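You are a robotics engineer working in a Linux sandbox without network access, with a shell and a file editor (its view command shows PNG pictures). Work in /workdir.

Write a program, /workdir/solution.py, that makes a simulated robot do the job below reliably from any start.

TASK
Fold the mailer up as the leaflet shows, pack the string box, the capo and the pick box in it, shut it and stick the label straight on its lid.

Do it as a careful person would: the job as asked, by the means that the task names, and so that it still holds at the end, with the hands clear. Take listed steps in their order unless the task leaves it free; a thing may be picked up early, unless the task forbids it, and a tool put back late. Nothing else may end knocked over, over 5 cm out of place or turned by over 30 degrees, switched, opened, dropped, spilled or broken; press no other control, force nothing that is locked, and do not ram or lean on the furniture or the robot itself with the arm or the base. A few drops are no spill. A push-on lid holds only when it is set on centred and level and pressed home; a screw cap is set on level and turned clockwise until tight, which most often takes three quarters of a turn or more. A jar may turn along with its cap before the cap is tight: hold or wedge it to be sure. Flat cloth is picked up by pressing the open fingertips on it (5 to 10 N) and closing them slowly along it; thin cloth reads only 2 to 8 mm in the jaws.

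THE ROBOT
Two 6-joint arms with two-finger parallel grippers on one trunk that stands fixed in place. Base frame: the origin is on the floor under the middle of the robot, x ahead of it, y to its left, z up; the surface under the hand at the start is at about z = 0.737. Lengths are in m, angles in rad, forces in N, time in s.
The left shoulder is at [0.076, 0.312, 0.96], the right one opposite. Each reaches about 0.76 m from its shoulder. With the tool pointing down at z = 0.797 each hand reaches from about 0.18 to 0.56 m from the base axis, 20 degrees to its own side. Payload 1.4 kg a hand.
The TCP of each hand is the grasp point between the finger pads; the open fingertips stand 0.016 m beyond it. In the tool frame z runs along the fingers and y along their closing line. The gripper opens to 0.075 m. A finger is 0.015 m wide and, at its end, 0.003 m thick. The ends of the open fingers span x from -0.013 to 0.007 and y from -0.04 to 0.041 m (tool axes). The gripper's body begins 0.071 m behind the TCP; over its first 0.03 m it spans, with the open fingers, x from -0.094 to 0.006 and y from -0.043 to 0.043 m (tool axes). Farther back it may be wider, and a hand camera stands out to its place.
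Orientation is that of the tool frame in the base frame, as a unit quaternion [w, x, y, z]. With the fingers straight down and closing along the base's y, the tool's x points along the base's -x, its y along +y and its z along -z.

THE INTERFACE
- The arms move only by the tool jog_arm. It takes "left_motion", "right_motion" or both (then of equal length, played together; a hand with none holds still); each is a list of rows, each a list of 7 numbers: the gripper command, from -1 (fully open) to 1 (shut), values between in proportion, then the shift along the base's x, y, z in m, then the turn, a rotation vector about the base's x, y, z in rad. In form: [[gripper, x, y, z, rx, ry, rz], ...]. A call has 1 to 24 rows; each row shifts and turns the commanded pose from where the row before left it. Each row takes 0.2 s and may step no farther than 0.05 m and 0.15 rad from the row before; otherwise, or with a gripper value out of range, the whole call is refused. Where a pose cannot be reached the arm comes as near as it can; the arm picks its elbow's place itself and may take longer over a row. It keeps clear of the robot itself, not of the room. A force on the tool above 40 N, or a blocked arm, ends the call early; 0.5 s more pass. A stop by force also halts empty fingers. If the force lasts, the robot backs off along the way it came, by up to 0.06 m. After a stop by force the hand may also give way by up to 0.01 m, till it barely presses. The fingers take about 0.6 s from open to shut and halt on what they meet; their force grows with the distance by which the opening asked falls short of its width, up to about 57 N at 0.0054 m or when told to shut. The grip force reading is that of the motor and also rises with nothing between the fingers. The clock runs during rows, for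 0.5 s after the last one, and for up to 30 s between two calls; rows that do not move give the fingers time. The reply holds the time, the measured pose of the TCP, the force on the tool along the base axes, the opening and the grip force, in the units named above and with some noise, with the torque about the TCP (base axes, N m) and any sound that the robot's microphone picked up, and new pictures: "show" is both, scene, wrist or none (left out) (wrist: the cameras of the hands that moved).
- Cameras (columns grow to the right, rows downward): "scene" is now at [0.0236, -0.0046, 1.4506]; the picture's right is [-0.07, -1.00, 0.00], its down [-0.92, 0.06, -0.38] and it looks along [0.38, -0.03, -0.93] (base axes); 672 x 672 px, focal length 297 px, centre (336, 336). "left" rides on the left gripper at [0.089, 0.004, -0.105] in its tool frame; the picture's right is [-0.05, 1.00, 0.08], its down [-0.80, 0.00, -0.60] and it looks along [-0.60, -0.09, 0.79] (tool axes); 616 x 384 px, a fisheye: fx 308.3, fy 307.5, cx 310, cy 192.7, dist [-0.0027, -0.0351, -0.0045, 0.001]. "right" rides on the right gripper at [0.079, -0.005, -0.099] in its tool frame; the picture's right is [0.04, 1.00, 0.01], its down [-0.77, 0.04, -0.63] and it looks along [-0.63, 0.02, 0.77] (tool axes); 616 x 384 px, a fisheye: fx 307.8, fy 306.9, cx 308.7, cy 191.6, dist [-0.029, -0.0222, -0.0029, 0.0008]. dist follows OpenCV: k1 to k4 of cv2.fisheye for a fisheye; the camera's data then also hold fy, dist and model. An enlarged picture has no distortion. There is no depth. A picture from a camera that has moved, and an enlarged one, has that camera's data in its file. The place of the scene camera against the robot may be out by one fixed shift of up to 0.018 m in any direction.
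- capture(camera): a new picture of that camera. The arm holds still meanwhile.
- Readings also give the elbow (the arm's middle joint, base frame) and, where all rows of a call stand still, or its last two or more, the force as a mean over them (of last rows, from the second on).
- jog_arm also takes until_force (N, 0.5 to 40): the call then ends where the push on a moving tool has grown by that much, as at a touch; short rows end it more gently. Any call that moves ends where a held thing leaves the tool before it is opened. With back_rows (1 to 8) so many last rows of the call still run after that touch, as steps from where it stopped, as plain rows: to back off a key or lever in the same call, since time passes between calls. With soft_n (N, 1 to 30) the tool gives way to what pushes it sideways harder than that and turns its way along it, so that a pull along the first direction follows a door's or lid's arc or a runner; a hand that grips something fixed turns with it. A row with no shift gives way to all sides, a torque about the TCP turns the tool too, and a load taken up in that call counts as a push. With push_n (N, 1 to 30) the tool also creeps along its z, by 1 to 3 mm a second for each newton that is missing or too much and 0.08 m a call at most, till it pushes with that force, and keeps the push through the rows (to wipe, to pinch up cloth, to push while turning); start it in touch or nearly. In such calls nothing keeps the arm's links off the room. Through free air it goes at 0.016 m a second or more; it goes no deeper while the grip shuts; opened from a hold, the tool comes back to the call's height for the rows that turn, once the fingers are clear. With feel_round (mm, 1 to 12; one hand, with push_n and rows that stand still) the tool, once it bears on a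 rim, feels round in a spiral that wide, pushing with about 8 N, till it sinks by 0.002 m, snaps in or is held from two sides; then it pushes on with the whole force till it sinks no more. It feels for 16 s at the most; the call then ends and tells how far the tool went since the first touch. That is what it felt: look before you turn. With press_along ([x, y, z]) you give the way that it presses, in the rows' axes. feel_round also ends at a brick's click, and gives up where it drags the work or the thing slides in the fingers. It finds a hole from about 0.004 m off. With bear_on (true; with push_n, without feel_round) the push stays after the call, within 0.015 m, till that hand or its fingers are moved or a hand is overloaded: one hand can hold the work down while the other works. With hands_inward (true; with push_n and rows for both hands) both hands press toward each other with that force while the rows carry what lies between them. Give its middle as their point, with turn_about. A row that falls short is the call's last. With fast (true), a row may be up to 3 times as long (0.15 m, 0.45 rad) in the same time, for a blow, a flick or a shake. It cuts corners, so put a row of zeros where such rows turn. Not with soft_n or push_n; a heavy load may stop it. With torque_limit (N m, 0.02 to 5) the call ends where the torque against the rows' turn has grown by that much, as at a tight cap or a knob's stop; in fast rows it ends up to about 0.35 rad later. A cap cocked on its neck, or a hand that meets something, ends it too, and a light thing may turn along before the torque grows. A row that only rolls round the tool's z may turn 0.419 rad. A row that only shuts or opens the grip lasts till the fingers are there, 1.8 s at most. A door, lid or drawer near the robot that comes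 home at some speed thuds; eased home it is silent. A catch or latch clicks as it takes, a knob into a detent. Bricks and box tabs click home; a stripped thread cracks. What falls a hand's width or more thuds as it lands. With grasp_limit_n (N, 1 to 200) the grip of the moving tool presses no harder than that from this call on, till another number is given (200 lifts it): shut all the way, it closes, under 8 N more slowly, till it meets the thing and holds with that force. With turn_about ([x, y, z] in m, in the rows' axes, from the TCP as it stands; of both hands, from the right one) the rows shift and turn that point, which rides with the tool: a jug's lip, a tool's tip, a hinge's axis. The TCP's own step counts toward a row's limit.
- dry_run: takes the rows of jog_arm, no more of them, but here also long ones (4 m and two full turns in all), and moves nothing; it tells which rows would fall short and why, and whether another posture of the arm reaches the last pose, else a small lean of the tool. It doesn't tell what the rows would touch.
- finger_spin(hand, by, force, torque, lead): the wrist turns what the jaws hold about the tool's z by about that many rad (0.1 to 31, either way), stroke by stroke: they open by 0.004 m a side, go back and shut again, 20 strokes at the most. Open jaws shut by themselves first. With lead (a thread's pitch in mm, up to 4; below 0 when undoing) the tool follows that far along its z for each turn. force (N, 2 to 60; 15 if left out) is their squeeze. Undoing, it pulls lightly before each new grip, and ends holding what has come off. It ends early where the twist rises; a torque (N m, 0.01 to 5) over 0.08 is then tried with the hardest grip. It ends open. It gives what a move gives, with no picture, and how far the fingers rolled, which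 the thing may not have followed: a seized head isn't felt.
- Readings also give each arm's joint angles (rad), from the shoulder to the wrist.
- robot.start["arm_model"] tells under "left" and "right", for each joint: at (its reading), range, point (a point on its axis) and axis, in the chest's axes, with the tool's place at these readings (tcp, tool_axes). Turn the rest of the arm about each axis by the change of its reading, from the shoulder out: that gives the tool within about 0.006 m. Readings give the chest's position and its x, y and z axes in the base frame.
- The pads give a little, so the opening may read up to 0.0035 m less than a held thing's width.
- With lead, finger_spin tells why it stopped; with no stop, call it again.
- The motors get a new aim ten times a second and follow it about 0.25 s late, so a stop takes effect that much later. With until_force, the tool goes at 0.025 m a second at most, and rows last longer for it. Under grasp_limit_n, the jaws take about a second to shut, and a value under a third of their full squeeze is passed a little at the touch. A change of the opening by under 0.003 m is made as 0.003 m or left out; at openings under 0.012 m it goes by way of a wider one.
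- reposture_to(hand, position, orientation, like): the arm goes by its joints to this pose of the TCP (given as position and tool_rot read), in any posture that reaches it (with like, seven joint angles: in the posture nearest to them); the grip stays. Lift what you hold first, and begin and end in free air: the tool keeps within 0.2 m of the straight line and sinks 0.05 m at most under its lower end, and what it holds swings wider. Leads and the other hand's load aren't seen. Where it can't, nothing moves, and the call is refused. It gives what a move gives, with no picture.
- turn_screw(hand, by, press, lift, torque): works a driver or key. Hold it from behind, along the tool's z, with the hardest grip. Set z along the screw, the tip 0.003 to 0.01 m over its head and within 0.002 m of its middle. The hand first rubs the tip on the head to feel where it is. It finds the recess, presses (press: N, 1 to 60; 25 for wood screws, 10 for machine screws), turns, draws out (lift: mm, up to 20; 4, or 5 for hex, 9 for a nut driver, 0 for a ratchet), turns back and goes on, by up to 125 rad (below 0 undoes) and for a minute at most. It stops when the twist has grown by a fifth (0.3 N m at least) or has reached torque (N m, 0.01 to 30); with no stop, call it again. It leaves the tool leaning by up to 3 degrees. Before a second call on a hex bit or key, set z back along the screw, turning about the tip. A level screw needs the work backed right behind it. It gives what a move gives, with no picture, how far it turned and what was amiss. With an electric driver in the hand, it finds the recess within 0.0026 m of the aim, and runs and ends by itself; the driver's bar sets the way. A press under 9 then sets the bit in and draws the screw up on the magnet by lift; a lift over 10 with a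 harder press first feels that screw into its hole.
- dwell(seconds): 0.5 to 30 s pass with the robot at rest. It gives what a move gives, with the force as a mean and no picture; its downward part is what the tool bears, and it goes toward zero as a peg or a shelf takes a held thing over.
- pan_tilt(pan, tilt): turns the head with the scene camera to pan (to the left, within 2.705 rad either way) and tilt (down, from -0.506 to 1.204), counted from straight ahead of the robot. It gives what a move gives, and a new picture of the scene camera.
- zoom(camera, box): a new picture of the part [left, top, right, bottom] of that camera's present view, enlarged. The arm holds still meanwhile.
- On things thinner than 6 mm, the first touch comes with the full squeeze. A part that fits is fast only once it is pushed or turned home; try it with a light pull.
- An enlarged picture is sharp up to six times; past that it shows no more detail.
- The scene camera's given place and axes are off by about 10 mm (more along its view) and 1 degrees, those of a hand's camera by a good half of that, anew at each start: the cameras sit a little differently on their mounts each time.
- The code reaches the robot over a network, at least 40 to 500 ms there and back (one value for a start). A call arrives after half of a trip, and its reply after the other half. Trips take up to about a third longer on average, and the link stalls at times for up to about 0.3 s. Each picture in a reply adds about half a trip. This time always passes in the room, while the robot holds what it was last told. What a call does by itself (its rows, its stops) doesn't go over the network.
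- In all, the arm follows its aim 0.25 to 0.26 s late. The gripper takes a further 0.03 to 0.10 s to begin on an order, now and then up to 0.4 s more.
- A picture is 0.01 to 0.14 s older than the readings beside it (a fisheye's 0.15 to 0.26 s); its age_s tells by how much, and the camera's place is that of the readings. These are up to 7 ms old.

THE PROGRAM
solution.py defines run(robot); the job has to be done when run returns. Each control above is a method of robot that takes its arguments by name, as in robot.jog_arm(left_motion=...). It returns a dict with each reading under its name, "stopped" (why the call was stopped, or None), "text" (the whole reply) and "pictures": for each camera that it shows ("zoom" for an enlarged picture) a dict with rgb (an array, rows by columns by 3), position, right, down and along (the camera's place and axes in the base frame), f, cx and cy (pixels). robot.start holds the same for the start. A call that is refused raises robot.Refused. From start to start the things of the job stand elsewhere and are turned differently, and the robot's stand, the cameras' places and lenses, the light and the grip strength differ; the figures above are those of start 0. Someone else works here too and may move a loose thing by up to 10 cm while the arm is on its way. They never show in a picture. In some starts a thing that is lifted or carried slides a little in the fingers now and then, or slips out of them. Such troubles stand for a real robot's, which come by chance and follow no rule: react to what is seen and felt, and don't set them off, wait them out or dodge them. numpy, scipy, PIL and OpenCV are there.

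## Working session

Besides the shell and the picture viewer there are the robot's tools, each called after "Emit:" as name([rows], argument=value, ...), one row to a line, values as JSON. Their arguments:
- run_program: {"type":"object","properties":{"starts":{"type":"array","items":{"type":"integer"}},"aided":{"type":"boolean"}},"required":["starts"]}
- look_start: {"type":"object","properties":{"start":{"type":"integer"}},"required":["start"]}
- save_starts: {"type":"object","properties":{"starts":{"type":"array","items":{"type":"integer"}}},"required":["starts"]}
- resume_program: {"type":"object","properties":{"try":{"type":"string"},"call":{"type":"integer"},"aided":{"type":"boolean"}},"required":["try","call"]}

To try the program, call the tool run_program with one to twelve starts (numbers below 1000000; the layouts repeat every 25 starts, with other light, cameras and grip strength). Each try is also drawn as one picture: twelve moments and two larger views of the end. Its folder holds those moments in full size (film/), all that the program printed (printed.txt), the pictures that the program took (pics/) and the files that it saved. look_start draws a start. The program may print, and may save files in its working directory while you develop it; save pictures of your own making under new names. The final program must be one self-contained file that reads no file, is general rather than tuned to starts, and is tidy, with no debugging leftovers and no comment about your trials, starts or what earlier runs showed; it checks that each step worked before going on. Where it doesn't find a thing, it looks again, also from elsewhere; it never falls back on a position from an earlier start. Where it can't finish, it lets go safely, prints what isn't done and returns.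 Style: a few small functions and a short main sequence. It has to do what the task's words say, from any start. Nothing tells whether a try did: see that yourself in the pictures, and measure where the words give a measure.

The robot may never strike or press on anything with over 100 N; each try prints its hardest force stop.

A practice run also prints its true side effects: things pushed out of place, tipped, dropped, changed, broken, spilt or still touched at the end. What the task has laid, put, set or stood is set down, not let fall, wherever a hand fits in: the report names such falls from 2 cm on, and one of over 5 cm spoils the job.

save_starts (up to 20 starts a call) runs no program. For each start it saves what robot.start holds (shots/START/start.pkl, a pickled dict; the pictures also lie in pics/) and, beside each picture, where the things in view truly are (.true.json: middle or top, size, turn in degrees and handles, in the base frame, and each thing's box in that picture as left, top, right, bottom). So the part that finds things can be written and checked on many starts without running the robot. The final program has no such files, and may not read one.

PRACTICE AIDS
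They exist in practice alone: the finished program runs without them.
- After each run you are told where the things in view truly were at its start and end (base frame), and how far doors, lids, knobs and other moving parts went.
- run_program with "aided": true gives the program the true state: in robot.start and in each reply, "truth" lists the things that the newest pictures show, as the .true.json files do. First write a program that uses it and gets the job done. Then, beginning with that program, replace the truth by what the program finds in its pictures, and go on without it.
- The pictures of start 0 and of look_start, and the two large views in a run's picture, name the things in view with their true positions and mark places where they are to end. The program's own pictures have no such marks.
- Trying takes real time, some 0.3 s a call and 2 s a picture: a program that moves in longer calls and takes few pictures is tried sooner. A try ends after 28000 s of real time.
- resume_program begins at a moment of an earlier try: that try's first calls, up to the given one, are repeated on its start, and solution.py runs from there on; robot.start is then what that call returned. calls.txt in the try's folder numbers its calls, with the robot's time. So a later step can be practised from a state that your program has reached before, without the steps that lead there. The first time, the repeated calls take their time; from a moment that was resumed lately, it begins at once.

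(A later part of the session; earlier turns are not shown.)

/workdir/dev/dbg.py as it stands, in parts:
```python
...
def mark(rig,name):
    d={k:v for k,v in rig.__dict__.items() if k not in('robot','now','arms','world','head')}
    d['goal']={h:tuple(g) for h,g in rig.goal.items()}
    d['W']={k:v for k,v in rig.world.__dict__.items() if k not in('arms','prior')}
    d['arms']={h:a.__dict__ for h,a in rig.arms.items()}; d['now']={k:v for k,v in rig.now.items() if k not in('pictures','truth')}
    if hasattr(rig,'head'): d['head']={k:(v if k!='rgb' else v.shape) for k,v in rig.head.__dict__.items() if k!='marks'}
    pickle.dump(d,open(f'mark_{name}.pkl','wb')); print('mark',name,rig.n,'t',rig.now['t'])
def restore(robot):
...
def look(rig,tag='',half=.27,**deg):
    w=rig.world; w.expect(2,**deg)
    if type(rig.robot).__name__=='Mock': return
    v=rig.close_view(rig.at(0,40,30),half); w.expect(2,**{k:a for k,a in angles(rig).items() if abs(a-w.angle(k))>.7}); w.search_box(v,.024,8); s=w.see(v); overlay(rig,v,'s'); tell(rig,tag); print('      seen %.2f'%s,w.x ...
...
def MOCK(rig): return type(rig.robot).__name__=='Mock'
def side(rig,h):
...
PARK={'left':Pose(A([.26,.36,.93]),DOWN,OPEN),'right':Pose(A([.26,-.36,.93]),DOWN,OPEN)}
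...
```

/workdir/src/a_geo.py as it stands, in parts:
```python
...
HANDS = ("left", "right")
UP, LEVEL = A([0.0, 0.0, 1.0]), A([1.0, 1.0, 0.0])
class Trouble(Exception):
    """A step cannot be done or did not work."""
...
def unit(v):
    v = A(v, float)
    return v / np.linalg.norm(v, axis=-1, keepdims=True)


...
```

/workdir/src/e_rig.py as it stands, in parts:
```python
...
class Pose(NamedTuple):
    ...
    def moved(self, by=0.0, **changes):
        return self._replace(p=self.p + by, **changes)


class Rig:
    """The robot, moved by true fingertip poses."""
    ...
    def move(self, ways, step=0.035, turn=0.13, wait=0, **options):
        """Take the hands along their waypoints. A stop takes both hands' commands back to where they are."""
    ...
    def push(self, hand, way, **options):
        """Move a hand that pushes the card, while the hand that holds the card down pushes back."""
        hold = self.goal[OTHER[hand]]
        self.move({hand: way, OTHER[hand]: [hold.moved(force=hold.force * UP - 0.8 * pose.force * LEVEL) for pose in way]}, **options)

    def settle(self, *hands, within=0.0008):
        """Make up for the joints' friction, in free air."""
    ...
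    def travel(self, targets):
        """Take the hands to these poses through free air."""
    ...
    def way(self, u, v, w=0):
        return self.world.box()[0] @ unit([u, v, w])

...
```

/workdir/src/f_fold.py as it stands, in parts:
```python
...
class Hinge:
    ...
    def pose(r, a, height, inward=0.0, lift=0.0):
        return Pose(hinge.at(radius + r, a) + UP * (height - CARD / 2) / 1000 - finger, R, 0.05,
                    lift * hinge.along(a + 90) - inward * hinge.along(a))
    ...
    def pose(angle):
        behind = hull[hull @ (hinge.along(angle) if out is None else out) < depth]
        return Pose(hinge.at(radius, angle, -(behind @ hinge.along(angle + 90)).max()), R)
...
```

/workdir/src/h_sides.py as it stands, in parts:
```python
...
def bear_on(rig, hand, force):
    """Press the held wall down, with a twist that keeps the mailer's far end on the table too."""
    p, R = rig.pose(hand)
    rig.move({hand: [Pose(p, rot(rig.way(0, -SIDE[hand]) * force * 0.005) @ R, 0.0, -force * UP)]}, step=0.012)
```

```bash
cd /workdir && cat src/f_fold.py src/g_walls.py src/h_sides.py
```

```text
# ---------------------------------------------------------------- handling card

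SIDE = {"left": -1, "right": 1}
OTHER = {"left": "right", "right": "left"}
LEANS = [(tilt, leaning([np.cos(toward), np.sin(toward), 0], tilt, roll)) for tilt in (0, 15, 30, 43, 55)
         for toward in rad(np.arange(0, 360 if tilt else 1, 30)) for roll in range(-120, 121, 30)]


class Hinge:
    """Places and tool axes about a point of a crease as it lies now (mm, degrees; 0 is unfolded)."""

    def __init__(self, rig, name, place, side=1):
        parent, (u, v), (a, b), _ = PANELS[name]
        R, t = rig.world.panels()[parent]
        self.point = t + R @ A([place if a else u, v if a else place, CARD / 2]) / 1000
        self.axis, self.flat = R @ [a, b, 0] * side, R @ [-b, a, 0] * side

    def along(self, angle):
        return rot(self.axis * rad(angle)) @ self.flat

    def at(self, radius, angle, ahead=0.0):
        return self.point + (self.along(angle) * radius + self.along(angle + 90) * ahead) / 1000

    def tool(self, angle, lean, camera):
        """The hand stands out at this angle, closes across the crease, leans along it and has its camera that way."""
        return frame(-self.along(angle) - self.axis * np.tan(rad(lean)), x=self.axis * camera)

    def pushing(self, length, angle, R, gap, overlap=14):
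        """The pose in which one open finger's pad, reaching that far over the panel's far edge, holds it at this angle."""
        z, y = R[:, 2], R[:, 1] * np.sign(np.cross(R[:, 1], R[:, 2]) @ self.axis)
        inward = z / np.linalg.norm(np.cross(z, self.axis)) if z @ self.along(angle + 90) < 0 else -self.along(angle)
        return Pose(self.at(length, angle, -CARD / 2) + inward * overlap / 1000 + y * gap / 2, R, gap)

    def turned(self, pose, angle, force=0.0):
        R = rot(self.axis * rad(angle))
        arm = R @ (pose.p - self.point)
        return Pose(self.point + arm, R @ pose.R, pose.gap, force * unit(np.cross(self.axis, arm)))


def pin_options(rig, spots, force):
    """Ways for a hand to hold the card down at one of these spots (dislike, u, v)."""
    return [(dislike + (tilt / 35) ** 2, [Pose(p + 0.02 * UP, R), Pose(p, R, 0.0, -force * UP)])
            for dislike, u, v in spots for p in [rig.at(u, v, CARD)] for tilt, R in LEANS]


def above(pose, height=0.015):
    return pose.moved(UP * height, force=np.zeros(3))


def press_down(rig, poses):
    """Touch the card first and only then bear on it, so that it does not slide."""
    rig.move({h: [above(p, 0.004), above(p, -0.003), p] for h, p in poses.items()}, step=0.008)


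def let_up(rig, *hands):
    rig.move({h: [above(rig.goal[h], 0), above(rig.goal[h], 0.02)] for h in hands}, step=0.015)


def set_to(rig, hand, options, spots, force, handled, **degrees):
    """Choose a hand's way, bring it to the beginning, and let the other hand hold the card down clear of the fold."""
    other, world = OTHER[hand], rig.world
    ways = rig.best({hand: options, other: pin_options(rig, spots, force)}, {hand: world.card(handled), other: world.card(**degrees)})
    rig.travel({hand: ways[hand][0], other: ways[other][0]})
    press_down(rig, {other: ways[other][1]})
    return ways[hand]


def slide(rig, shift, turn):
    """Carry the flat blank over the table under both hands."""
    R0, t0 = rig.world.box()
    motion = [(rot(UP * turn * s), t0 + shift * s) for s in np.linspace(0, 1, 5)]
    options = {h: [] for h in HANDS}
    for hand, (u, v) in product(HANDS, [(-125, 0), (125, 0), (-70, -88), (70, -88), (-70, 88), (70, 88), (0, -88), (0, 140)]):
        track = [t + R @ R0 @ A([u, v, CARD]) / 1000 for R, t in motion]
        dislike = 3 + SIDE[hand] * (track[2] - motion[2][1])[1] / 0.04
        options[hand] += [(dislike + (tilt / 25) ** 2, [Pose(p, R, 0.0, -5 * UP) for p in track]) for tilt, R in LEANS[::2] if dislike < 3]
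    ways = rig.best(options)
    rig.travel({h: above(way[0]) for h, way in ways.items()})
    press_down(rig, {h: way[0] for h, way in ways.items()})
    rig.move({h: [b.moved(force=2.5 * unit(b.p - a.p + 1e-9) - 5 * UP) for a, b in zip(way, way[1:])] + way[-1:]
              for h, way in ways.items()}, step=0.012)
    let_up(rig, *HANDS)
    rig.world.x[rig.world.BOX] += [*shift, 0, 0, turn]
    rig.world.loosen(0.01, 4)


def prise_way(hinge, radius, angle, lean, camera, grip=4.5):
    """One finger's pad presses on a flat panel's cut edge and takes it up by friction."""
    R = hinge.tool(84, lean, camera)
    finger = R[:, 1] * np.sign(R[:, 1] @ hinge.flat) * 0.025 - UP * 0.006 * abs(np.sin(rad(lean)))

    def pose(r, a, height, inward=0.0, lift=0.0):
        return Pose(hinge.at(radius + r, a) + UP * (height - CARD / 2) / 1000 - finger, R, 0.05,
                    lift * hinge.along(a + 90) - inward * hinge.along(a))
    return [pose(7, 0, 22), pose(4, 0, 4), pose(4, 0, -4), pose(4, 0, -2, 0, -4), pose(-1, 0, -2, grip, -4)] + [
        pose(-1, angle * s, 0, grip, 1) for s in (0.1, 0.3, 0.5, 0.75, 1)]


def prise(rig, hand, way):
    rig.move({hand: way[:2]})
    rig.settle(hand, within=0.0012)
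    rig.push(hand, way[2:5], step=0.004)
    rig.push(hand, way[5:6], step=0.004)
    rig.push(hand, way[6:], step=0.01)


FINGER_EDGES = np.concatenate([np.linspace(b[k], b[k + 4], 12) for b in hand_blocks(0)[:2] for k in range(12)])


def sweep_way(hinge, radius, angles, R, depth, out=None):
    """Shut fingers push a panel round its crease. They reach behind it by depth, past its far edge or the one facing out."""
    hull = FINGER_EDGES @ R.T * 1000

    def pose(angle):
        behind = hull[hull @ (hinge.along(angle) if out is None else out) < depth]
        return Pose(hinge.at(radius, angle, -(behind @ hinge.along(angle + 90)).max()), R)
    return [pose(a) for a in angles]
# ---------------------------------------------------------------- front and back walls

END = {"left": "L", "right": "R"}
FORE = {"front": -1, "back": 1}


def tilted(rig, toward, tilt, camera):
    """Tool axes for a hand that leans by tilt toward a way (u, v), with its camera toward a way (u, v, w)."""
    return frame(-rig.way(*toward) * np.sin(rad(tilt)) - UP * np.cos(rad(tilt)), x=rig.way(*camera))


def ear_handle_options(rig, hand, wall):
    """Ways to prise an ear up, take it by its faces, tip its wall up with it and press it flat again."""
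    name, crease, f = wall[0] + "ear" + END[hand], Hinge(rig, wall, 0), FORE[wall]
    edge, ear = Hinge(rig, name, 82 * f), Hinge(rig, name, 87 * f)
    for slant, lean, camera, lift in product((-8, 0, 8), (-24, -12, 0, 12, 24), (1, -1), (44, 54)):
        R, way = ear.tool(56, lean, camera), prise_way(edge, 57.2, 56, slant, camera, 3.5)
        way += [ear.pushing(r, 0, R, 0.07, 0).moved(UP * h) for r, h in ((70, 0.03), (63, 0.004), (45, 0.004))] + [Pose(ear.at(25, 56), R)]
        way += [crease.turned(way[-1], a) for a in (lift / 2, lift)]
        way += [way[-1].moved(-0.045 * way[-1].R[:, 2], gap=0.04)]
        way += [Pose(rig.at(SIDE[hand] * u, f * v, w), way[0].R) for u, v, w in ((128, 58, 70), (132, 64, 30), (138, 69, 4))]
        yield (slant / 5) ** 2 + abs(lean) / 20 + (54 - lift) / 5, way


def front_sweep_options(rig, hand, peak):
    """Ways to push the front wall up and over with one open finger."""
    start = rig.world.angle("front")
    for u, lean, camera, first in product((26, 45), (-30, -15, 0, 15, 30), (1, -1), (62, 72)):
        wall = Hinge(rig, "front", SIDE[hand] * u)
        way = [wall.pushing(55, a, wall.tool(np.interp(a, (20, 110), (first, 90)), lean, camera), 0.035, 12)
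               .moved(force=f * wall.along(a + 90)) for a, f in zip(np.linspace(start, peak, 11), [0] + [4.5] * 10)]
        yield (lean / 25) ** 2 + first / 10 + u / 10 - 8.8, [way[0].moved(rig.way(0, -1) * 0.012 + UP * h) for h in (0.045, 0)] + way


def lid_raise_options(rig, hand, peak):
    """Ways to take the lid, and the back wall with it, up by a finger behind its wing."""
    s, start = SIDE[hand], rig.world.angle("back")
    for near, far, tilt, first in product((-0.6, -0.35, -0.1), (-0.1, 0.1), (60, 70), (54, 64)):
        way = []
        for angle in (start - 3, *np.linspace(start + 10, peak, 6)):
            def varied(*values):
                return np.interp(angle, (start, 40, 70, 100), values)
            R = tilted(rig, (s, varied(near, near / 2, far, far)), varied(first, 80, 75, tilt), (0, -1, 0))
            u = varied(113, 110, 103, 96)
            hinge = Hinge(rig, "back", s * u)
            pose = sweep_way(hinge, varied(130, 130, 125, 120), [angle], R, 133 - u, rig.way(s, 0))[0]
            way.append(pose.moved(UP * max(0, rig.at(0, 0, 3)[2] - pose.p[2]), force=varied(0, 2, 2, 2) * hinge.along(angle + 90)))
        yield (64 - first) / 5 - 2 * near - 4 * far, [way[0].moved(rig.way(s, 0, 0.8) * 0.06), way[0].moved(rig.way(s, 0, 0.2) * 0.03)] + way + [
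            above(way[-2], 0), above(way[-4], 0), above(way[-4], 0).moved(rig.way(s, 0) * 0.055)]


def lid_over_options(rig, hand, peak):
    """Ways to lay the standing lid over the floor, by a finger that slides from behind its tuck flap toward the wall."""
    s, start = SIDE[hand], rig.world.angle("back")
    for toward, first, camera in product((-0.25, -0.05, 0.15), (55, 68, 80), (0, 1, 3)):
        way = []
        for angle, r, u, tilt, roll, force in (
                (start - 5, 190, 56, first, 0, 0), (start + 12, 190, 56, first, 0, 1), (88, 190, 56, first, 0, 1),
                (100, 190, 56, first, 0, 1), (113, 188, 56, first, 0, 1.2), (128, 175, 55, 50, 0.1, 1.3),
                (139, 135, 45, 35, 0.3, 1.7), (149, 95, 35, 25, 0.7, 2.4), (peak, 68, 30, 20, 1, 3.5)):
            hinge, R = Hinge(rig, "back", s * u), tilted(rig, (s, toward), tilt, (s * roll * camera, -1, 0))
            way.append(sweep_way(hinge, r, [angle], R, 27, rig.way(s, 0))[0].moved(force=force * hinge.along(angle + 90)))
        yield 1 - camera / 3 - 4 * toward, [way[0].moved(rig.way(s, 0) * 0.05)] + way + [above(pose, 0) for pose in way[-2:0:-1]] + [
            above(way[1], 0).moved(rig.way(s, 0) * 0.05)]
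# ---------------------------------------------------------------- ears and side walls

def ear_fold_options(rig, hand, wall, peak):
    """Ways to push an ear of a standing wall round with the shut fingers."""
    s, f = SIDE[hand], FORE[wall]
    name = wall[0] + "ear" + END[hand]
    ear, upward = Hinge(rig, name, 86 * f), Hinge(rig, wall, 0).along(rig.world.angle(wall))
    for first, last, roll in product(((25, 0), (45, 0), (45, 0.4)), ((20, 0), (30, -1), (30, -4), (42, -1.5)), range(-120, 121, 30)):
        way = []
        for angle in np.linspace(rig.world.angle(name) - 16, peak, 10):
            a, b = (Pose(UP, leaning(rig.way(s, toward * (f > 0)), tilt, roll)) for tilt, toward in (first, last))
            way += sweep_way(ear, 43, [angle], a.toward(b, np.interp(angle, (30, 130), (0, 1))).R, 21, upward)
        yield (first[0] / 40) ** 2 + (last[0] / 40) ** 2, [way[0].moved(-0.04 * way[0].R[:, 2])] + way + [way[-3].moved(-0.045 * way[-3].R[:, 2])]


def side_lift_options(rig, hand):
    """Ways to prise a side flap up, take its inner wall by the faces and bend both of its main creases."""
    s, outer = SIDE[hand], Hinge(rig, "outer" + END[hand], -8)

    def top(angle):
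        hinge = Hinge(rig, "outer" + END[hand], -8)
        hinge.point = outer.at(55, angle)
        return hinge
    for slant, lean, camera in product((-8, 0, 8), (0, 12, 24, 32), (s, -s)):
        def held(angle, direction, radius=25, gap=0.0, force=0.0):
            return Pose(top(angle).at(radius, direction), outer.tool(direction, s * lean, camera), gap, force * outer.along(angle + 90))
        way = prise_way(outer, 114.6, 20, slant, camera, 8)[:6] + [
            prise_way(top(7), 59.6, a, np.interp(a, (20, 80), (slant, s * lean)), camera, grip)[-1]
            for a, grip in ((10, 7), (30, 5.5), (48, 4.5), (65, 4), (80, 3.5), (93, 2.5))]
        R = outer.tool(72, s * lean, camera)
        way += [top(0).pushing(r, a, R, gap, 0) for r, a, gap in ((82, 75, 0.05), (82, 55, 0), (82, 30, 0), (69, 8, 0))]
        way += [top(lift).pushing(59.6, a, R, 0, 16).moved(force=1.8 * outer.along(a + 90))
                for a, lift in ((45, 7), (75, 7), (100, 6), (120, 4), (140, 1), (155, 0), (168, 0))]
        way += [top(0).pushing(59.6, a, R, 0, 16) for a in (150, 120, 90, 60)]
        way += [held(0, 80, 80), held(0, 88, 75, 0.06), held(0, 88, gap=0.06), held(0, 88)]
        way += [held(20, 94, force=4.5), held(42, 98, force=4.5), held(62, 102, force=4)]
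        way += [held(34, 100), held(30, 100, gap=0.04), held(30, 92, 75, OPEN)]
        yield (slant / 5) ** 2 + lean / 20, way


def side_roll_options(rig, hand):
    """Ways to stand a side wall up with one finger, tip its inner wall over with the other and squeeze it home."""
    s, start = SIDE[hand], rig.world.angle("outer" + END[hand])
    for place, lean, camera in product((-6, -16), (12, 20, 28), (s, -s)):
        outer = Hinge(rig, "outer" + END[hand], place)

        def fork(angle, tool, gap=OPEN, overlap=12, force=3.5, length=56):
            pose = outer.pushing(length, angle, outer.tool(tool, s * lean, camera), max(gap, 0.0094), overlap)
            return pose.moved(gap=gap, force=force * outer.along(angle + 90))
        way = [fork(start, 85, overlap=-30, force=0, length=75), fork(start - 6, 65, overlap=-15, force=0, length=66), fork(start - 10, 55, overlap=8, force=0)]
        way += [fork(35, 52), fork(55, 46), fork(72, 40), fork(85, 36)]
        way += [fork(angle, tool, gap, overlap, 2.5) for angle, tool, gap, overlap in (
            (84, 36, 0.04, 12), (84, 55, 0.04, 13), (84, 72, 0.04, 16), (85, 84, 0.044, 22), (86, 90, 0.044, 32), (87, 90, 0.04, 42))]
        way += [fork(88, 90, 0, 42, 1), fork(90, 93, 0, 50, 0)]
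        yield (lean / 25) ** 2 - place / 20, way + [fork(90, 90, 0.03, overlap, 0).moved(outer.flat * 0.008) for overlap in (48, -25)]


def press_home(rig, hand, squeeze, deep):
    """Work the inner wall in over the ears, then stroke it down till its tabs click into the floor."""
    for attempt in range(8):
        rig.move({hand: [squeeze]}, step=0.008, wait=4, grasp_limit_n=200)
        gap = rig.gap(hand)
        if gap < 0.012:
            rig.move({hand: [squeeze, deep.moved(force=-18 * UP)]}, step=0.012, wait=4, grasp_limit_n=22)
            rig.move({hand: [deep]}, step=0.015)
            if rig.heard("click"):
                return
        rig.move({hand: [squeeze.moved(gap=gap + 0.016)]}, step=0.008, wait=1, grasp_limit_n=200)
    raise Trouble("a side wall does not click in")


def take_wall(rig, hand):
    """Grip a finished side wall."""
    s, options = SIDE[hand], []
    for place, lean in product((-24,), (20, 26)):
        outer = Hinge(rig, "outer" + END[hand], place)
        grip = Pose(outer.at(18, 90, 3.3), outer.tool(90, s * lean, s))
        options.append(((lean / 25) ** 2 - place / 20, [grip.moved(-0.06 * grip.R[:, 2], gap=0.04), grip.moved(gap=0.04), grip]))
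    way = rig.best({hand: options}, {hand: rig.world.card([name for name in PANELS if name[-1] == END[hand] and "wing" not in name])})[hand]
    rig.travel({hand: way[0]})
    rig.move({hand: way[1:]}, step=0.02, wait=3)


def carry(rig, hand, shift, turn):
    """Draw the mailer over the table by the wall that the hand holds."""
    middle, grip = rig.at(0, 0), rig.goal[hand]
    way = [Pose(middle + shift * k + rot(UP * turn * k) @ (grip.p - middle), rot(UP * turn * k) @ grip.R) for k in np.linspace(0, 1, 5)]
    rig.move(rig.best({hand: [(0, way)]}), step=0.015, turn=0.08)
    rig.world.x[rig.world.BOX] += [*shift, 0, 0, turn]
    rig.world.loosen(0.01, 4)


def bear_on(rig, hand, force):
    """Press the held wall down, with a twist that keeps the mailer's far end on the table too."""
    p, R = rig.pose(hand)
    rig.move({hand: [Pose(p, rot(rig.way(0, -SIDE[hand]) * force * 0.005) @ R, 0.0, -force * UP)]}, step=0.012)
```

```bash
cd /workdir && cat dev/dbg.py dev/x20.py dev/x21.py dev/x15.py; cat mo mk.py
```

```text
# ---- development helpers
import pickle,base64,zlib,time
np.set_printoptions(suppress=True,precision=1,linewidth=170)
_call=Rig.call
def _c(self,control,**k):
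    r=_call(self,control,**k); self.n=getattr(self,'n',0)+1
    if control=='jog_arm':
        extra=[l for l in r['text'].split('\n') if l and not l.startswith(('t:','left_','right_','chest','head','truth','left joints','right joints','pictures','stops so far'))]
        if r['stopped'] or extra:
            print('  !',self.n,r['stopped'],[e[:12]+'..'+e[-100:] for e in extra]); self.bad=getattr(self,'bad',0)+('reach' in r['text'])
            if self.bad>3: raise SystemExit
    return r
Rig.call=_c
def mark(rig,name):
    d={k:v for k,v in rig.__dict__.items() if k not in('robot','now','arms','world','head')}
    d['goal']={h:tuple(g) for h,g in rig.goal.items()}
    d['W']={k:v for k,v in rig.world.__dict__.items() if k not in('arms','prior')}
    d['arms']={h:a.__dict__ for h,a in rig.arms.items()}; d['now']={k:v for k,v in rig.now.items() if k not in('pictures','truth')}
    if hasattr(rig,'head'): d['head']={k:(v if k!='rgb' else v.shape) for k,v in rig.head.__dict__.items() if k!='marks'}
    pickle.dump(d,open(f'mark_{name}.pkl','wb')); print('mark',name,rig.n,'t',rig.now['t'])
def restore(robot):
    if type(robot).__name__=="Mock": robot.resume(pickle.loads(zlib.decompress(base64.b64decode(STATE))))
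    d=pickle.loads(zlib.decompress(base64.b64decode(STATE))); rig=Rig.__new__(Rig); rig.robot=robot; rig.arms={}
    for h,a in d.pop('arms').items(): rig.arms[h]=Arm.__new__(Arm); rig.arms[h].__dict__=a
    for a in rig.arms.values(): a.p,a.R,a.points,a.axes=a.forward(a.UPRIGHT); a.at=a.UPRIGHT
    rig.world=World(rig.arms); rig.world.__dict__.update(d.pop('W'))
    if 'head' in d: rig.head=View.__new__(View); rig.head.__dict__=d.pop('head'); rig.head.rgb=np.zeros(rig.head.rgb,np.uint8)
    rig.__dict__.update(d); rig.now.update(robot.start)
    rig.goal={h:Pose(*g) if len(g)>2 else Pose(*g,OPEN) for h,g in rig.goal.items()}; return rig
def things(rig):
    t=rig.now.get('truth',[]); t=t['things'] if isinstance(t,dict) else t
    return {x['name']:x for x in t}
SHORT={'front wall':'front','back wall':'back','lid':'lid','tuck flap':'tuck'}
for s_,k_ in(('right','R'),('left','L')):
    for a_,b_ in(('front ear','fear'),('back ear','bear'),('outer wall','outer'),('wall top','top'),('inner wall','inner'),('lid wing','wing')): SHORT[s_+' '+a_]=b_+k_
def angles(rig):
    if type(rig.robot).__name__=='Mock': return {}
    return {SHORT[n[7:]]:t['now'] for n,t in things(rig).items() if n.startswith('mailer') and 'now' in t}
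LAST={}
def tell(rig,tag=''):
    T=things(rig); m=T.get('mailer'); s=''
    if m: 
        b=np.r_[A(m['centre'])*1000,m['yaw'],m['tilt']]
        if np.abs(b-LAST.get('box',0)).max()>1.5: LAST['box']=b; s='box '+str(b.round().astype(int))
    a={k:v for k,v in sorted(angles(rig).items()) if abs(v-LAST.get(k,0))>1.5}; LAST.update(a)
    print(' ',rig.n,tag,s,' '.join(f'{k}={v:.0f}' for k,v in a.items()))
def show(rig,h,tag=''):
    R=rig.world.box()[0]
    print(rig.n,tag,h[0],'at',rig.local(rig.pose(h)[0]),'lag',rig.lag(h)@R*1000,'F',A(rig.now[h+'_wrist_force'])@R,'gap %.1f'%(rig.now[h+'_finger_gap']*1000))
def peek(rig,u,v,w=20,half=.13,tag=''):
    V=rig.close_view(rig.at(u,v,w),half); tell(rig,tag); return V
def overlay(rig,view,name):
    im=view.rgb.copy(); uv,vis,good=view.marks
    for q,g in zip(uv[vis],good[vis]): cv2.circle(im,(int(round(q[0])),int(round(q[1]))),1,(0,255,0) if g else (255,0,0),-1)
    cv2.imwrite(f'ov_{rig.n:03d}_{name}.png',im[...,::-1])
def T(rig,du,dv,tilt,x=None,y=None):
    """tool leaning toward (du,dv) by tilt"""
    d=rig.way(du,dv); z=-d*np.sin(rad(tilt))-UP*np.cos(rad(tilt))
    return frame(z,x=None if x is None else rig.way(*x),y=None if y is None else rig.way(*y))
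LOG=[]
def logq(rig,h):
    q=rig.joints(h); arm=rig.arms[h]; p,R,pts,ax=arm.forward(q); pr,Rr=read_pose(rig.now,h); ps,Rs=rig.sent[h]
    qc,_=arm.inverse(p+ps-pr,Rs@Rr.T@R,q,0); F=A(rig.now[h+'_wrist_force']); Tq=A(rig.now[h+'_wrist_torque']); tcp=A(rig.now[h+'_position'])
    tau=np.cross(ax,tcp-pts)@F+ax@Tq; LOG.append(np.r_[qc-q,tau]); pickle.dump(LOG,open('logq.pkl','wb'))
def true_obstacles(rig):
    T=things(rig)
    for n in('string box','capo','pick box'):
        if n in T: t=T[n]; rig.obstacles[n]=(A(t['centre']),rot(UP*rad(t['yaw'])),A(t['size'])/2)
    if 'label' in T:
        t=T['label']; R=rot(UP*rad(t['yaw'])); rig.obstacles['feeder']=(A(t['centre'])+R@[0,.026,-.036],R,A([.06,.071,.04]))
_best=Rig.best
def describe(rig,P):
    R=rig.world.box()[0].T@P.R; b=-R[:,2]
    return f"{rig.local(P.p).round().astype(int)} tilt {np.degrees(np.arccos(b[2])):.0f}@{np.degrees(np.arctan2(b[1],b[0])):.0f} cam@{np.degrees(np.arctan2(R[1,0],R[0,0])):.0f}"
def _b(self,options,*a,**k):
    t=time.process_time(); w=_best(self,options,*a,**k); c,room,ch=self.verdict
    if not k.get('tips') or c>8: print('  plan cost %.1f room %.0f'%(c,room*1000),'%.1fs'%(time.process_time()-t),'travel' if k.get('tips') else ' | '.join(f'{h[0]} d{options[h][ch[h]][0]:.1f} '+describe(self,w[h][0]) for h in w))
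    return w
Rig.best=_b
def relook(rig,h,way):
    w=rig.world; box=w.box(); v=rig.view(h); w.expect(2,**{k:a for k,a in angles(rig).items() if abs(a-w.angle(k))>.7}); w.loosen(); s=w.see(v); overlay(rig,v,h[0]); print('  relook %.2f'%s,(w.box()[1]-box[1])*1000); return rig.follow(way,box)
def st(rig,h,ps,step=.008,tag='',**k):
    rig.move({h:ps},step=step,**k); rig.view(h); R=rig.world.box()[0]
    print(tag,rig.local(rig.pose(h)[0]).round().astype(int),'F',(A(rig.now[h+'_wrist_force'])@R).round().astype(int),'lag',(rig.lag(h)@R*1000).round().astype(int),'g%.1f'%(rig.now[h+'_finger_gap']*1000),end=''); tell(rig)
def look(rig,tag='',half=.27,**deg):
    w=rig.world; w.expect(2,**deg)
    if type(rig.robot).__name__=='Mock': return
    v=rig.close_view(rig.at(0,40,30),half); w.expect(2,**{k:a for k,a in angles(rig).items() if abs(a-w.angle(k))>.7}); w.search_box(v,.024,8); s=w.see(v); overlay(rig,v,'s'); tell(rig,tag); print('      seen %.2f'%s,w.x[w.BOX][:3]*1000,np.degrees(w.x[w.BOX][5]).round(1))
def tr(rig,h,ps,step=.012,tag='',pic=True,**k):
    for p in ps:
        rig.track(h,[p],step=step,**k); R=rig.world.box()[0]
        if pic: rig.view(h)
        else: rig.close_view(rig.at(0,20,30),.2)
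        print(tag,rig.local(rig.pose(h)[0]).round().astype(int),'e',((p.p-rig.pose(h)[0])@R*1000).round().astype(int),'F',A(rig.now[h+'_wrist_force'])@R,'lag',(rig.lag(h)@R*1000).round().astype(int),'g%.1f'%(rig.now[h+'_finger_gap']*1000),end=''); tell(rig)
def moment(rig,h,hinge):
    F=A(rig.now[h+'_wrist_force']); Tq=A(rig.now[h+'_wrist_torque']); tcp=A(rig.now[h+'_position'])
    return -(Tq+np.cross(tcp-hinge.point,F))@hinge.axis
def why(rig,h,options,card=None,n=4):
    card=rig.world.card() if card is None else card
    cost,room,balls=rig.rate(h,options,card,False); arm=rig.arms[h]
    sl=[arm.slack(arm.inverse(A([p.p for p in o[1]]),A([p.R for p in o[1]]))).min() for o in options]
    for i in np.lexsort((-A(sl),cost))[:n]:
        way=options[i][1]; q=arm.inverse(A([p.p for p in way]),A([p.R for p in way])); S=np.minimum(q-arm.range[:,0],arm.range[:,1]-q); c=balls[i,:,0]
        def at(M): k=np.unravel_index(M.argmin(),M.shape); return '%.0f@%d/%d'%(M.min()*1000,*k)
        s='table '+at((c[...,2]-RADII-rig.at(0,0)[2])+(np.arange(len(RADII))<2))
        for name,(middle,axes,half) in rig.obstacles.items():
            b=np.abs((c-middle)@axes)-half; D=np.linalg.norm(np.maximum(b,0),axis=2)+np.minimum(b.max(2),0)-RADII
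            if D.min()<.02: s+=f' {name} '+at(D)
        print('  why',h[0],i,'cost %.1f d%.1f'%(cost[i],options[i][0]),'slack',at(S),s,'card',at(cKDTree(card).query(c)[0]-RADII+(np.arange(len(RADII))<2)),'|',describe(rig,way[len(way)//2]),'>',describe(rig,way[-1]))
_b1=Rig.best
def _b2(self,options,cards=None,**k):
    try: w=_b1(self,options,cards,**k)
    except Trouble:
        for h in options: why(self,h,options[h],(cards or {}).get(h))
        raise
    if self.verdict[0]>10:
        for h in options: why(self,h,[options[h][self.verdict[2][h]]],(cards or {}).get(h))
    return w
Rig.best=_b2

WATCH=[None]
def _watch(rig,h,drift):
    if not WATCH[0]: return
    R=rig.world.box()[0]
    if WATCH[0]=='hand': rig.view(h)
    else: rig.close_view(rig.at(0,20,30),.2)
    print(rig.local(rig.pose(h)[0]).round().astype(int),'e',((rig.goal[h].p-rig.pose(h)[0])@R*1000).round().astype(int),'F',(A(rig.now[h+'_wrist_force'])@R).round().astype(int),'trim',(rig.trim[h]@R*1000).round().astype(int),'d',(drift@R*1000).round().astype(int)[:2],end=''); tell(rig)
Rig.watch=_watch
def handle(rig,wall):
    L,R=HANDS; f=FORE[wall]; ear=wall[0]+'earL'
    way=set_to(rig,L,list(ear_handle_options(rig,L,wall)),[(abs(u-10)/30+(50-v)/20,u,f*v) for u in(-10,20,50,80) for v in(30,48)],12,[ear,wall,'outerL'],**{wall:54})
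    way=relook(rig,L,way); prise(rig,L,way[:10]); rig.trim[L]*=0
    rig.move({L:[way[9].moved(rig.way(-1,0,1)*.015,force=np.zeros(3)),way[10]]},step=.015)
    st(rig,L,way[11:14],.01,'pinch',wait=3); st(rig,L,way[14:16],.008,'lift',turn=.08,wait=8)
    rig.move({L:[way[15].moved(gap=.04)]},wait=1); rig.move({L:way[16:18]},step=.025); rig.move({L:way[18:]+[way[-1].moved(force=-2*UP)]},step=.012,wait=5); let_up(rig,L,R)
    look(rig,**{wall:18,ear:9}); mark(rig,wall)
def ears(rig,h):
    w=rig.world; s=SIDE[h]
    for wall in('front','back'):
        ear=wall[0]+'ear'+END[h]; opts=list(ear_fold_options(rig,h,wall,170))
        if wall=='front' and not rig.goal[OTHER[h]].force.any(): way=set_to(rig,h,opts,[(abs(u-40)/30,-s*u,0) for u in(40,60,80)],16,[ear])
        else: way=rig.best({h:opts},{h:w.card([ear])})[h]; rig.travel({h:way[0]})
        rig.move({h:way[1:-1]},step=.015,wait=10); st(rig,h,way[-1:],.02); look(rig,**{ear:90})
def MOCK(rig): return type(rig.robot).__name__=='Mock'
def side(rig,h):
    w=rig.world; flap=[n+END[h] for n in('outer','top','inner')]
    way=rig.best({h:list(side_lift_options(rig,h))},{h:w.card(flap)})[h]
    rig.travel({h:way[0]}); way=relook(rig,h,way)
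    prise(rig,h,way[:12])
    rig.call('dwell',seconds=1.5); rig.trim[h]*=0
    st(rig,h,way[12:16],.02,'off'); st(rig,h,way[16:23],.012,'top',wait=15); st(rig,h,way[23:30],.02,'over'); st(rig,h,way[30:31],.012,'pinch',wait=3); assert MOCK(rig) or rig.gap(h)>.001; mark(rig,'pinched'); sp(rig,h,way[31:34],.01,'lift',wait=12)
    sp(rig,h,way[34:],.012,'open'); assert MOCK(rig) or angles(rig).get(flap[0],20)>15; look(rig,**{flap[0]:28,flap[1]:66}); mark(rig,'lifted')
    way=rig.best({h:list(side_roll_options(rig,h))},{h:w.card(flap+[e+END[h] for e in('fear','bear')])})[h]
    st(rig,h,way[:3],.02,'under'); rig.track(h,way[3:7]); rig.trim[h]*=0
    st(rig,h,way[7:-4],.008,'roll',wait=2); mark(rig,'roll')
    try: press_home(rig,h,*way[-4:-2])
    except Trouble as e: print(e)
    st(rig,h,way[-2:-1],wait=3,grasp_limit_n=200); st(rig,h,way[-1:],.02); look(rig,**{flap[0]:90,flap[1]:84,flap[2]:96}); mark(rig,'rolled')
PARK={'left':Pose(A([.26,.36,.93]),DOWN,OPEN),'right':Pose(A([.26,-.36,.93]),DOWN,OPEN)}
def sp(rig,h,ps,step=.008,tag='',**k):
    rig.push(h,ps,step=step,**k); rig.view(h); R=rig.world.box()[0]
    print(tag,rig.local(rig.pose(h)[0]),'F',(A(rig.now[h+'_wrist_force'])@R).round().astype(int),'lag',(rig.lag(h)@R*1000).round().astype(int),'g%.1f'%(rig.now[h+'_finger_gap']*1000),end=''); tell(rig)
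def run(robot):
    rig=restore(robot); w=rig.world; L,R=HANDS
    take_wall(rig,L); bear_on(rig,L,22); look(rig); mark(rig,'held'); ears(rig,R); mark(rig,'ears')
    side(rig,R); bear_on(rig,L,0); rig.move({L:[rig.goal[L].moved(gap=.04),rig.goal[L].moved(-.06*rig.goal[L].R[:,2],gap=.04)]},step=.015)
    rig.travel(PARK); look(rig); mark(rig,'tray')
def run(robot):
    rig=restore(robot); w=rig.world; L,R=HANDS; h=R
    first=True
    for ang,slant,down,grip,wait in((84,-8,4,8,0),(84,-8,4,8,3),(84,0,4,8,0),(84,0,2,8,2),(84,8,2,8,2),(84,-8,2,8,2),(84,0,6,10,2),(78,0,3,8,2),(84,0,2,5,2),(84,16,3,8,2),(84,-16,3,8,2),(70,0,3,8,2)):
        hinge=Hinge(rig,'outerR',-4); Rt=hinge.tool(ang,slant,1)
        finger=Rt[:,1]*np.sign(Rt[:,1]@hinge.flat)*0.025
        def pose(r,height,inward=0.,lift=0.): return Pose(hinge.at(114.6+r,0)+UP*(height-1.4)/1000-finger,Rt,.05,lift*UP-inward*hinge.flat)
        def z(): return rig.local(rig.pose(h)[0]-(pose(0,0).p-rig.at(0,0)))[::2],(A(rig.now[h+'_wrist_force'])@w.box()[0]).round()[::2].astype(int)
        if first: rig.travel({h:pose(7,22)}); relook(rig,h,[]); first=False; hinge=Hinge(rig,'outerR',-4)
        rig.move({h:[pose(7,15),pose(4,4)]},step=.01); rig.settle(h,within=.0012)
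        rig.push(h,[pose(4,-4),pose(4,-2,0,-down)],step=.004); z0=z()
        rig.push(h,[pose(-1,-2,grip,-down)],step=.004,wait=wait); z1=z()
        rig.push(h,[pose(-1,7,grip,1)],step=.004); z2=z(); rig.view(h)
        print(ang,slant,down,grip,wait,*z0,*z1,*z2,angles(rig).get('outerR'))
        rig.push(h,[pose(2,8),pose(7,15),pose(-15,15),pose(-15,0,0,-3),pose(-15,15)],step=.012)
def run(robot):
    rig=restore(robot); w=rig.world; L,R=HANDS
    way=set_to(rig,L,list(front_sweep_options(rig,L,158)),[(abs(u+10)/15+abs(v-10)/15,u,v) for u in(-10,5,20,40) for v in(10,25)],22,['front'],front=158)
    rig.move({L:way[1:2]}); WATCH[0]='hand'
    print(rig.track(L,way[2:])); rig.call('dwell',seconds=3)
    rig.trim[L]*=0; rig.move({L:[above(p,0) for p in way[-1:-8:-1]],R:[rig.goal[R].moved(force=-22*UP)]},step=.015); rig.shift(L,UP*.04); let_up(rig,R); look(rig,front=92); mark(rig,'fup')
    handle(rig,'back')
    way=set_to(rig,L,list(lid_raise_options(rig,L,106)),[(abs(u)/30+abs(v-10)/15,u,v) for u in(0,20,40) for v in(10,0,-15)],13,['lid','wingL'],back=101,lid=10)
    rig.move({L:way[1:3]},step=.015); rig.move({L:way[3:-3]},step=.015,wait=15); peek(rig,0,0,half=.2); rig.move({L:way[-3:]},step=.025); let_up(rig,R); look(rig,back=57); mark(rig,'half')
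    way=set_to(rig,L,list(lid_over_options(rig,L,158)),[(0,186,0)],24,['tuck','lid','back'],back=160)
    rig.move({L:way[1:2]},step=.015)
    for a,b in((2,6),(6,7),(7,8),(8,9),(9,10)): rig.move({L:way[a:b]},step=.02); peek(rig,0,0,half=.2)
    rig.call('dwell',seconds=3); peek(rig,0,0,half=.2)
    rig.move({L:way[10:]},step=.025); let_up(rig,R); look(rig,back=92); mark(rig,'walls')
#!/bin/sh
./mk.py "$@" && python3 dev/mock.py ${S:-13} | grep -E "plan|mock|ERR|!|why"
#!/usr/bin/env python3
# mk.py EXP [RUN MARK]: build solution.py from src + dev/dbg.py + dev/EXP.py (+ embedded state)
import sys,glob,os,pickle,zlib,base64
from m import rundir
s=''.join(open(f).read()+'\n' for f in sorted(glob.glob('src/*.py')))+open('dev/dbg.py').read()+'\n'
if len(sys.argv)>2:
    d=rundir(sys.argv[2]); b=open(f'{d}/mark_{sys.argv[3]}.pkl','rb').read()
    s+='STATE=%r\n'%base64.b64encode(zlib.compress(b)); print('resume',os.path.basename(d),'call',pickle.loads(b)['n'])
else: s+='STATE=None\n'
s+=open(f'dev/{sys.argv[1]}.py').read()
open('solution.py','w').write(s); compile(s,'s','exec')
```

```bash
cd /workdir && cat dev/mock.py m.py dev/x1.py; ls runs | tail -30
```

```text
"""kinematic stand-in for the robot: catches crashes and out-of-reach rows"""
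import sys,pickle,json,runpy,os,numpy as np
sys.path.insert(0,'/workdir/dev')
from base import *
class Refused(Exception): pass
class Mock:
    Refused=Refused
    def __init__(s,n):
        s.start=pickle.load(open(f'/workdir/shots/{n}/start.pkl','rb'))
        T={}
        for c in['scene','left','right']:
            for t in json.load(open(f'/workdir/shots/{n}/pics/000_{c}.true.json'))['things']: T[t['name']]=t
        s.start['truth']=list(T.values()); s.r=dict(s.start); s.k={h:Kin(s.start,h) for h in('left','right')}; s.n=0; s.t=0
        s.c={h:(A(s.r[h+'_position']),quat(s.r[h+'_tool_rot'])) for h in s.k}
    def resume(s,d):
        s.r.update(d['now']); s.start=dict(s.r); s.c={h:(p-R@A([-.002,0,.016]),R) for h,(p,R) in d['sent'].items()}
    def reply(s,text=''):
        s.n+=1; r=dict(s.r); r['text']=text; r['stopped']=None; r['t']=s.t; r['pictures']=dict(s.start['pictures'],zoom=s.start['pictures']['scene']); return r
    def jog_arm(s,left_motion=None,right_motion=None,**k):
        text=[]
        for h,rows in(('left',left_motion),('right',right_motion)):
            if rows is None: continue
            assert 1<=len(rows)<=24
            p,R=s.c[h]; q=A(s.r[h+'_joint angles'])[J]; bad=None
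            for i,row in enumerate(rows):
                row=A(row); assert abs(row[0])<=1 and np.linalg.norm(row[1:4])<=.05 and np.linalg.norm(row[4:])<=.15,row
                p=p+row[1:4]; R=rotv(row[4:])@R; q,e=s.k[h].ik(p,R,q,.02)
                if e>1e-3:
                    bad=bad or f'{h} hand out of reach row {i} q {np.round(q,2)} e {e:.3f}'; p,R=s.k[h].fk(q)[:2]
            if bad: text.append(bad)
            s.c[h]=(p,R); qq=np.zeros(7); qq[J]=q; s.r[h+'_joint angles']=list(qq); s.r[h+'_position']=list(p); x=Rot.from_matrix(R).as_quat(); s.r[h+'_tool_rot']=[x[3],*x[:3]]
            s.r[h+'_finger_gap']=.075*(1-rows[-1][0])/2
        s.t+=.2*len(left_motion or right_motion)+.5
        return s.reply('\n'.join(text))
    def __getattr__(s,n): return lambda **k:s.reply()
if __name__=='__main__':
    os.makedirs('/tmp/mock',exist_ok=True); os.chdir('/tmp/mock')
    sys.tracebacklimit=3; import traceback; sys.excepthook=lambda t,v,b:print("ERROR",repr(v),[(f.name,f.lineno) for f in traceback.extract_tb(b)][1:])
    m=Mock(int(sys.argv[1])); runpy.run_path('/workdir/solution.py')['run'](m); print('mock calls',m.n,'t',m.t)
import sys,glob,os,re
from PIL import Image,ImageDraw
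# usage: m.py RUN(or 'last') width cols pattern...   (pattern: glob on pic names, or index range a-b)
def rundir(x):
    if x=='last': return sorted(glob.glob('runs/*'),key=os.path.getmtime)[-1]
    return sorted(glob.glob('runs/'+x+'*'))[-1] if not os.path.isdir('runs/'+x) else 'runs/'+x
if __name__=='__main__':
    d=rundir(sys.argv[1]); w=int(sys.argv[2]); cols=int(sys.argv[3]); fs=[]
    for p in sys.argv[4:]:
        if '/' in p: fs+=sorted(glob.glob(d+'/'+p))
        elif re.match(r'^\d+-\d+(:\w+)?$',p):
            r,*k=p.split(':'); a,b=map(int,r.split('-')); fs+=[f for f in sorted(glob.glob(d+'/pics/*'+(k[0] if k else '')+'.png')) if a<=int(os.path.basename(f).split('_')[0])<=b]
        else: fs+=sorted(glob.glob(d+'/pics/'+p+'*.png'))
    ims=[Image.open(f).convert('RGB') for f in fs]
    ims=[i.resize((w,int(i.height*w/i.width)),Image.LANCZOS) for i in ims]
    rows=[ims[i:i+cols] for i in range(0,len(ims),cols)]
    H=sum(max(i.height for i in r) for r in rows); M=Image.new('RGB',(w*min(cols,len(ims)),H)); y=0;k=0
    for r in rows:
        for j,i in enumerate(r):
            ImageDraw.Draw(i).text((3,3),os.path.basename(fs[k])[:-4],fill=(255,255,0)); M.paste(i,(j*w,y));k+=1
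        y+=max(i.height for i in r)
    M.save('/tmp/a.png'); print(d,len(fs),M.size)
def run(robot):
    rig=Rig(robot); w=rig.world; m=things(rig)['mailer']; true_obstacles(rig)
    w.reset(w.BOX,[*m['centre'][:2],m['centre'][2]-.0014,0,0,rad(m['yaw'])],[.003,.003,.003,0,0,.02])
    park={'left':Pose(A([.26,.36,.93]),DOWN,OPEN),'right':Pose(A([.26,-.36,.93]),DOWN,OPEN)}
    rig.move({h:[park[h]] for h in HANDS}); rig.turn_head(0,1.15); true_obstacles(rig)
    v=rig.close_view(rig.at(0,80),.28); v.shift=w.search_turn(v); print('scene',w.see(v))
    for h,s in(('left',1),('right',-1)):
        views=[]; good=0
        for dx,dy,dz,az,tilt,roll in((.0,.03,.13,0,0,0),(.04,.1,.08,60,25,45),(.06,.0,.08,180,25,55),(.0,.08,.09,90,40,0),(-.04,.02,.08,0,10,-30),(.03,-.04,.08,120,40,-60),(-.02,.06,.08,90,10,-90),(.07,.05,.07,160,35,-100)):
            p=Pose(rig.at(0,0)+[dx,s*dy,dz],leaning([np.cos(rad(az)),s*np.sin(rad(az)),0],tilt,s*roll),OPEN)
            if rig.arms[h].slack(rig.arms[h].inverse(p.p,p.R))<.1: print('skip',h,az,tilt,roll); continue
            rig.travel({h:p,**({'left':park['left']} if h=='right' and not views else {})}); v=rig.view(h)
            if not good: v.shift=w.search_turn(v)
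            p0=rig.local(rig.pose(h)[0]); sh=w.see(v,(16,10,6,4,2.5,2) if good<4 else (8,5,3,2)); good+=sh>.55; views.append(v)
            print(h,round(sh,2),rig.local(rig.pose(h)[0])-p0)
        print(w.see_fingertips(views),np.degrees(w.x[w.OFFSET[h]]),w.x[w.MOUNT[h]]*1000)
    mark(rig,'cal')
042_start13
043_start13
044_start13
045_start13
046_start13
047_start13
048_start13
049_start13
050_start13
051_start13
052_start13
053_start13
054_start13
055_start13
056_start13
057_start13
058_start13
059_start13
060_start13
061_start13
062_start13
063_start13
064_start13
065_start13
066_start13
067_start13
068_start13
069_start13
070_start13
071_start13
```

View /workdir/start0/pics/000_scene.png

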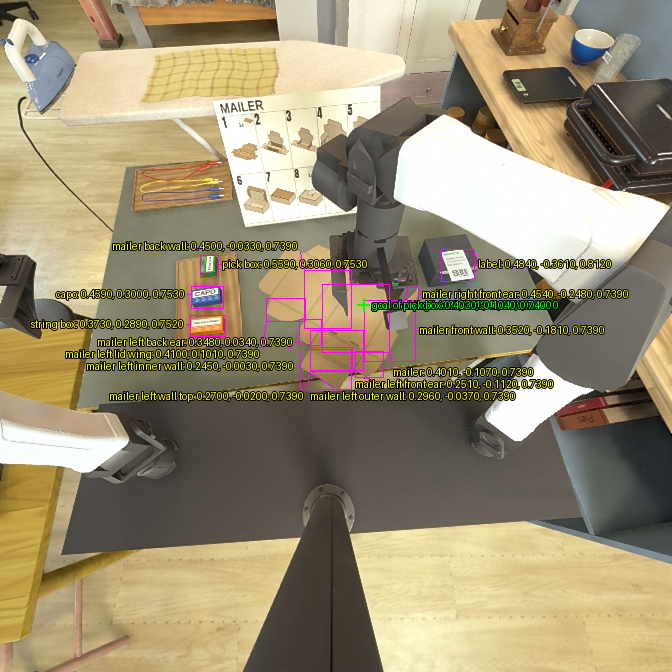

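```bash
cd /workdir && python3 - <<'E'
import re
s=open('src/f_fold.py').read()
old=s[s.index("    return [pose(7, 0, 22)"):s.index("FINGER_EDGES =")]
new='''    return [pose(7, 0, 22), pose(4, 0, 4), pose(4, 0, -4), pose(4, 0, -2, 0, -3.5), pose(-1, 0, -2, grip, -3.5), pose(-1, 0, 7, grip, 1)] + [
        pose(-1, angle * s, 0, grip, 1) for s in (0.3, 0.5, 0.75, 1)]


def prise(rig, hand, way):
    """Take a flat panel up by its edge; a finger that slips over the edge shoots inward and tries again."""
    inward = unit(way[4].force * LEVEL)
    for attempt in range(5):
        rig.move({hand: way[:2]}, step=0.012)
        rig.settle(hand, within=0.0012)
        rig.push(hand, way[2:4], step=0.004)
        rig.push(hand, way[4:5], step=0.004, wait=2)
        rig.push(hand, way[5:6], step=0.004)
        print("prise", (rig.pose(hand)[0] - way[5].p) @ inward)
        if (rig.pose(hand)[0] - way[5].p) @ inward < 0.007:
            return rig.push(hand, way[6:], step=0.01)
        rig.push(hand, [way[0].moved(inward * 0.02)], step=0.012)
    raise Trouble("a flap does not come up from the table")


'''
s=s.replace(old,new); open('src/f_fold.py','w').write(s)
E
cat > dev/x22.py <<'E'
def run(robot):
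    rig=restore(robot); w=rig.world; L,R=HANDS
    side(rig,R); bear_on(rig,L,0); rig.move({L:[rig.goal[L].moved(gap=.04),rig.goal[L].moved(-.06*rig.goal[L].R[:,2],gap=.04)]},step=.015)
    rig.travel(PARK); look(rig); mark(rig,'tray')
E
./mo x22 069 ears; cat runs/071*/printed.txt | tail -15
```

```text
resume 069_start13 call 274
  plan cost 5.4 room 19 0.0s r d4.2 [195  -8  25] tilt 10@-53 cam@-91
ERROR Trouble('a flap does not come up from the table') [('run', 1242), ('side', 1224)]
  relook 0.93 [-1.7 -1.3  0. ]
84 -8 4 8 0 [ 4.8 -2.6] [0 5] [-5.7 -2. ] [7 3] [-6.3  8.6] [5 0] 3.1
84 -8 4 8 3 [ 4.5 -2.6] [-1  4] [-5.3 -1.5] [5 2] [-5.8  9.3] [6 0] 3.0
84 0 4 8 0 [ 5.1 -3.1] [-1  7] [-5.3 -1.9] [7 4] [-6.1  5.7] [8 0] 2.6
84 0 2 8 2 [ 4.3 -2.9] [1 4] [-5.6 -1.3] [8 2] [-6.   7.5] [ 6 -1] 2.7
84 8 2 8 2 [ 3.  -1.1] [0 4] [-5.5  0. ] [6 0] [-22.8  10.3] [ 6 -3] 0.6
84 -8 2 8 2 [ 3.8 -2.3] [1 4] [-5.9 -1.5] [7 0] [-6.5  5.8] [ 6 -1] 2.5
84 0 6 10 2 [ 4.4 -3.3] [-2  7] [-6.2 -2.1] [9 6] [-6.8  9.2] [8 0] 2.9
78 0 3 8 2 [ 5.3 -2.5] [-1  6] [-5.4 -1.5] [7 6] [-5.9  4. ] [7 0] 2.1
84 0 2 5 2 [ 3.9 -2.6] [1 4] [-4.4 -1.7] [4 2] [-4.4  6.6] [ 5 -1] 2.9
84 16 3 8 2 [4.5 0.3] [-2  7] [-5.4  1.3] [7 3] [-5.9  5.7] [ 8 -1] 1.5
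84 -16 3 8 2 [ 2.7 -2.2] [-2  6] [-4.9 -1.5] [6 4] [-5.6  6.3] [ 6 -1] 2.6
70 0 3 8 2 [ 4.5 -2. ] [0 5] [-4.3 -0.7] [7 3] [-5.1  7.2] [ 6 -1] 2.0
```

```bash
cd /workdir && python3 - <<'E'
s=open('src/f_fold.py').read()
s=s.replace('''        rig.push(hand, way[5:6], step=0.004)
        print("prise", (rig.pose(hand)[0] - way[5].p) @ inward)
        if (rig.pose(hand)[0] - way[5].p) @ inward < 0.007:
''','''        before = (rig.pose(hand)[0] - way[5].p) @ inward
        rig.push(hand, way[5:6], step=0.004)
        print("prise %.4f %.4f" % (before, (rig.pose(hand)[0] - way[5].p) @ inward))
        if (rig.pose(hand)[0] - way[5].p) @ inward < min(0.009, before + 0.004):
''')
open('src/f_fold.py','w').write(s)
s=open('dev/dbg.py').read()
s+='''
_pose,_gap,_heard=Rig.pose,Rig.gap,Rig.heard
Rig.pose=lambda s,h: (s.goal[h].p.copy(),s.goal[h].R) if MOCK(s) else _pose(s,h)
Rig.gap=lambda s,h: max(s.goal[h].gap,.0022) if MOCK(s) else _gap(s,h)
Rig.heard=lambda s,n: 1 if MOCK(s) else _heard(s,n)
'''
open('dev/dbg.py','w').write(s)
E
./mo x22 069 ears
```

```text
resume 069_start13 call 274
  plan cost 5.4 room 19 0.0s r d4.2 [195  -8  25] tilt 10@-53 cam@-91
  plan cost 5.0 room 19 0.0s r d2.1 [131 -32  69] tilt 28@-81 cam@-93
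mock calls 41 t 60.899999999999984
```

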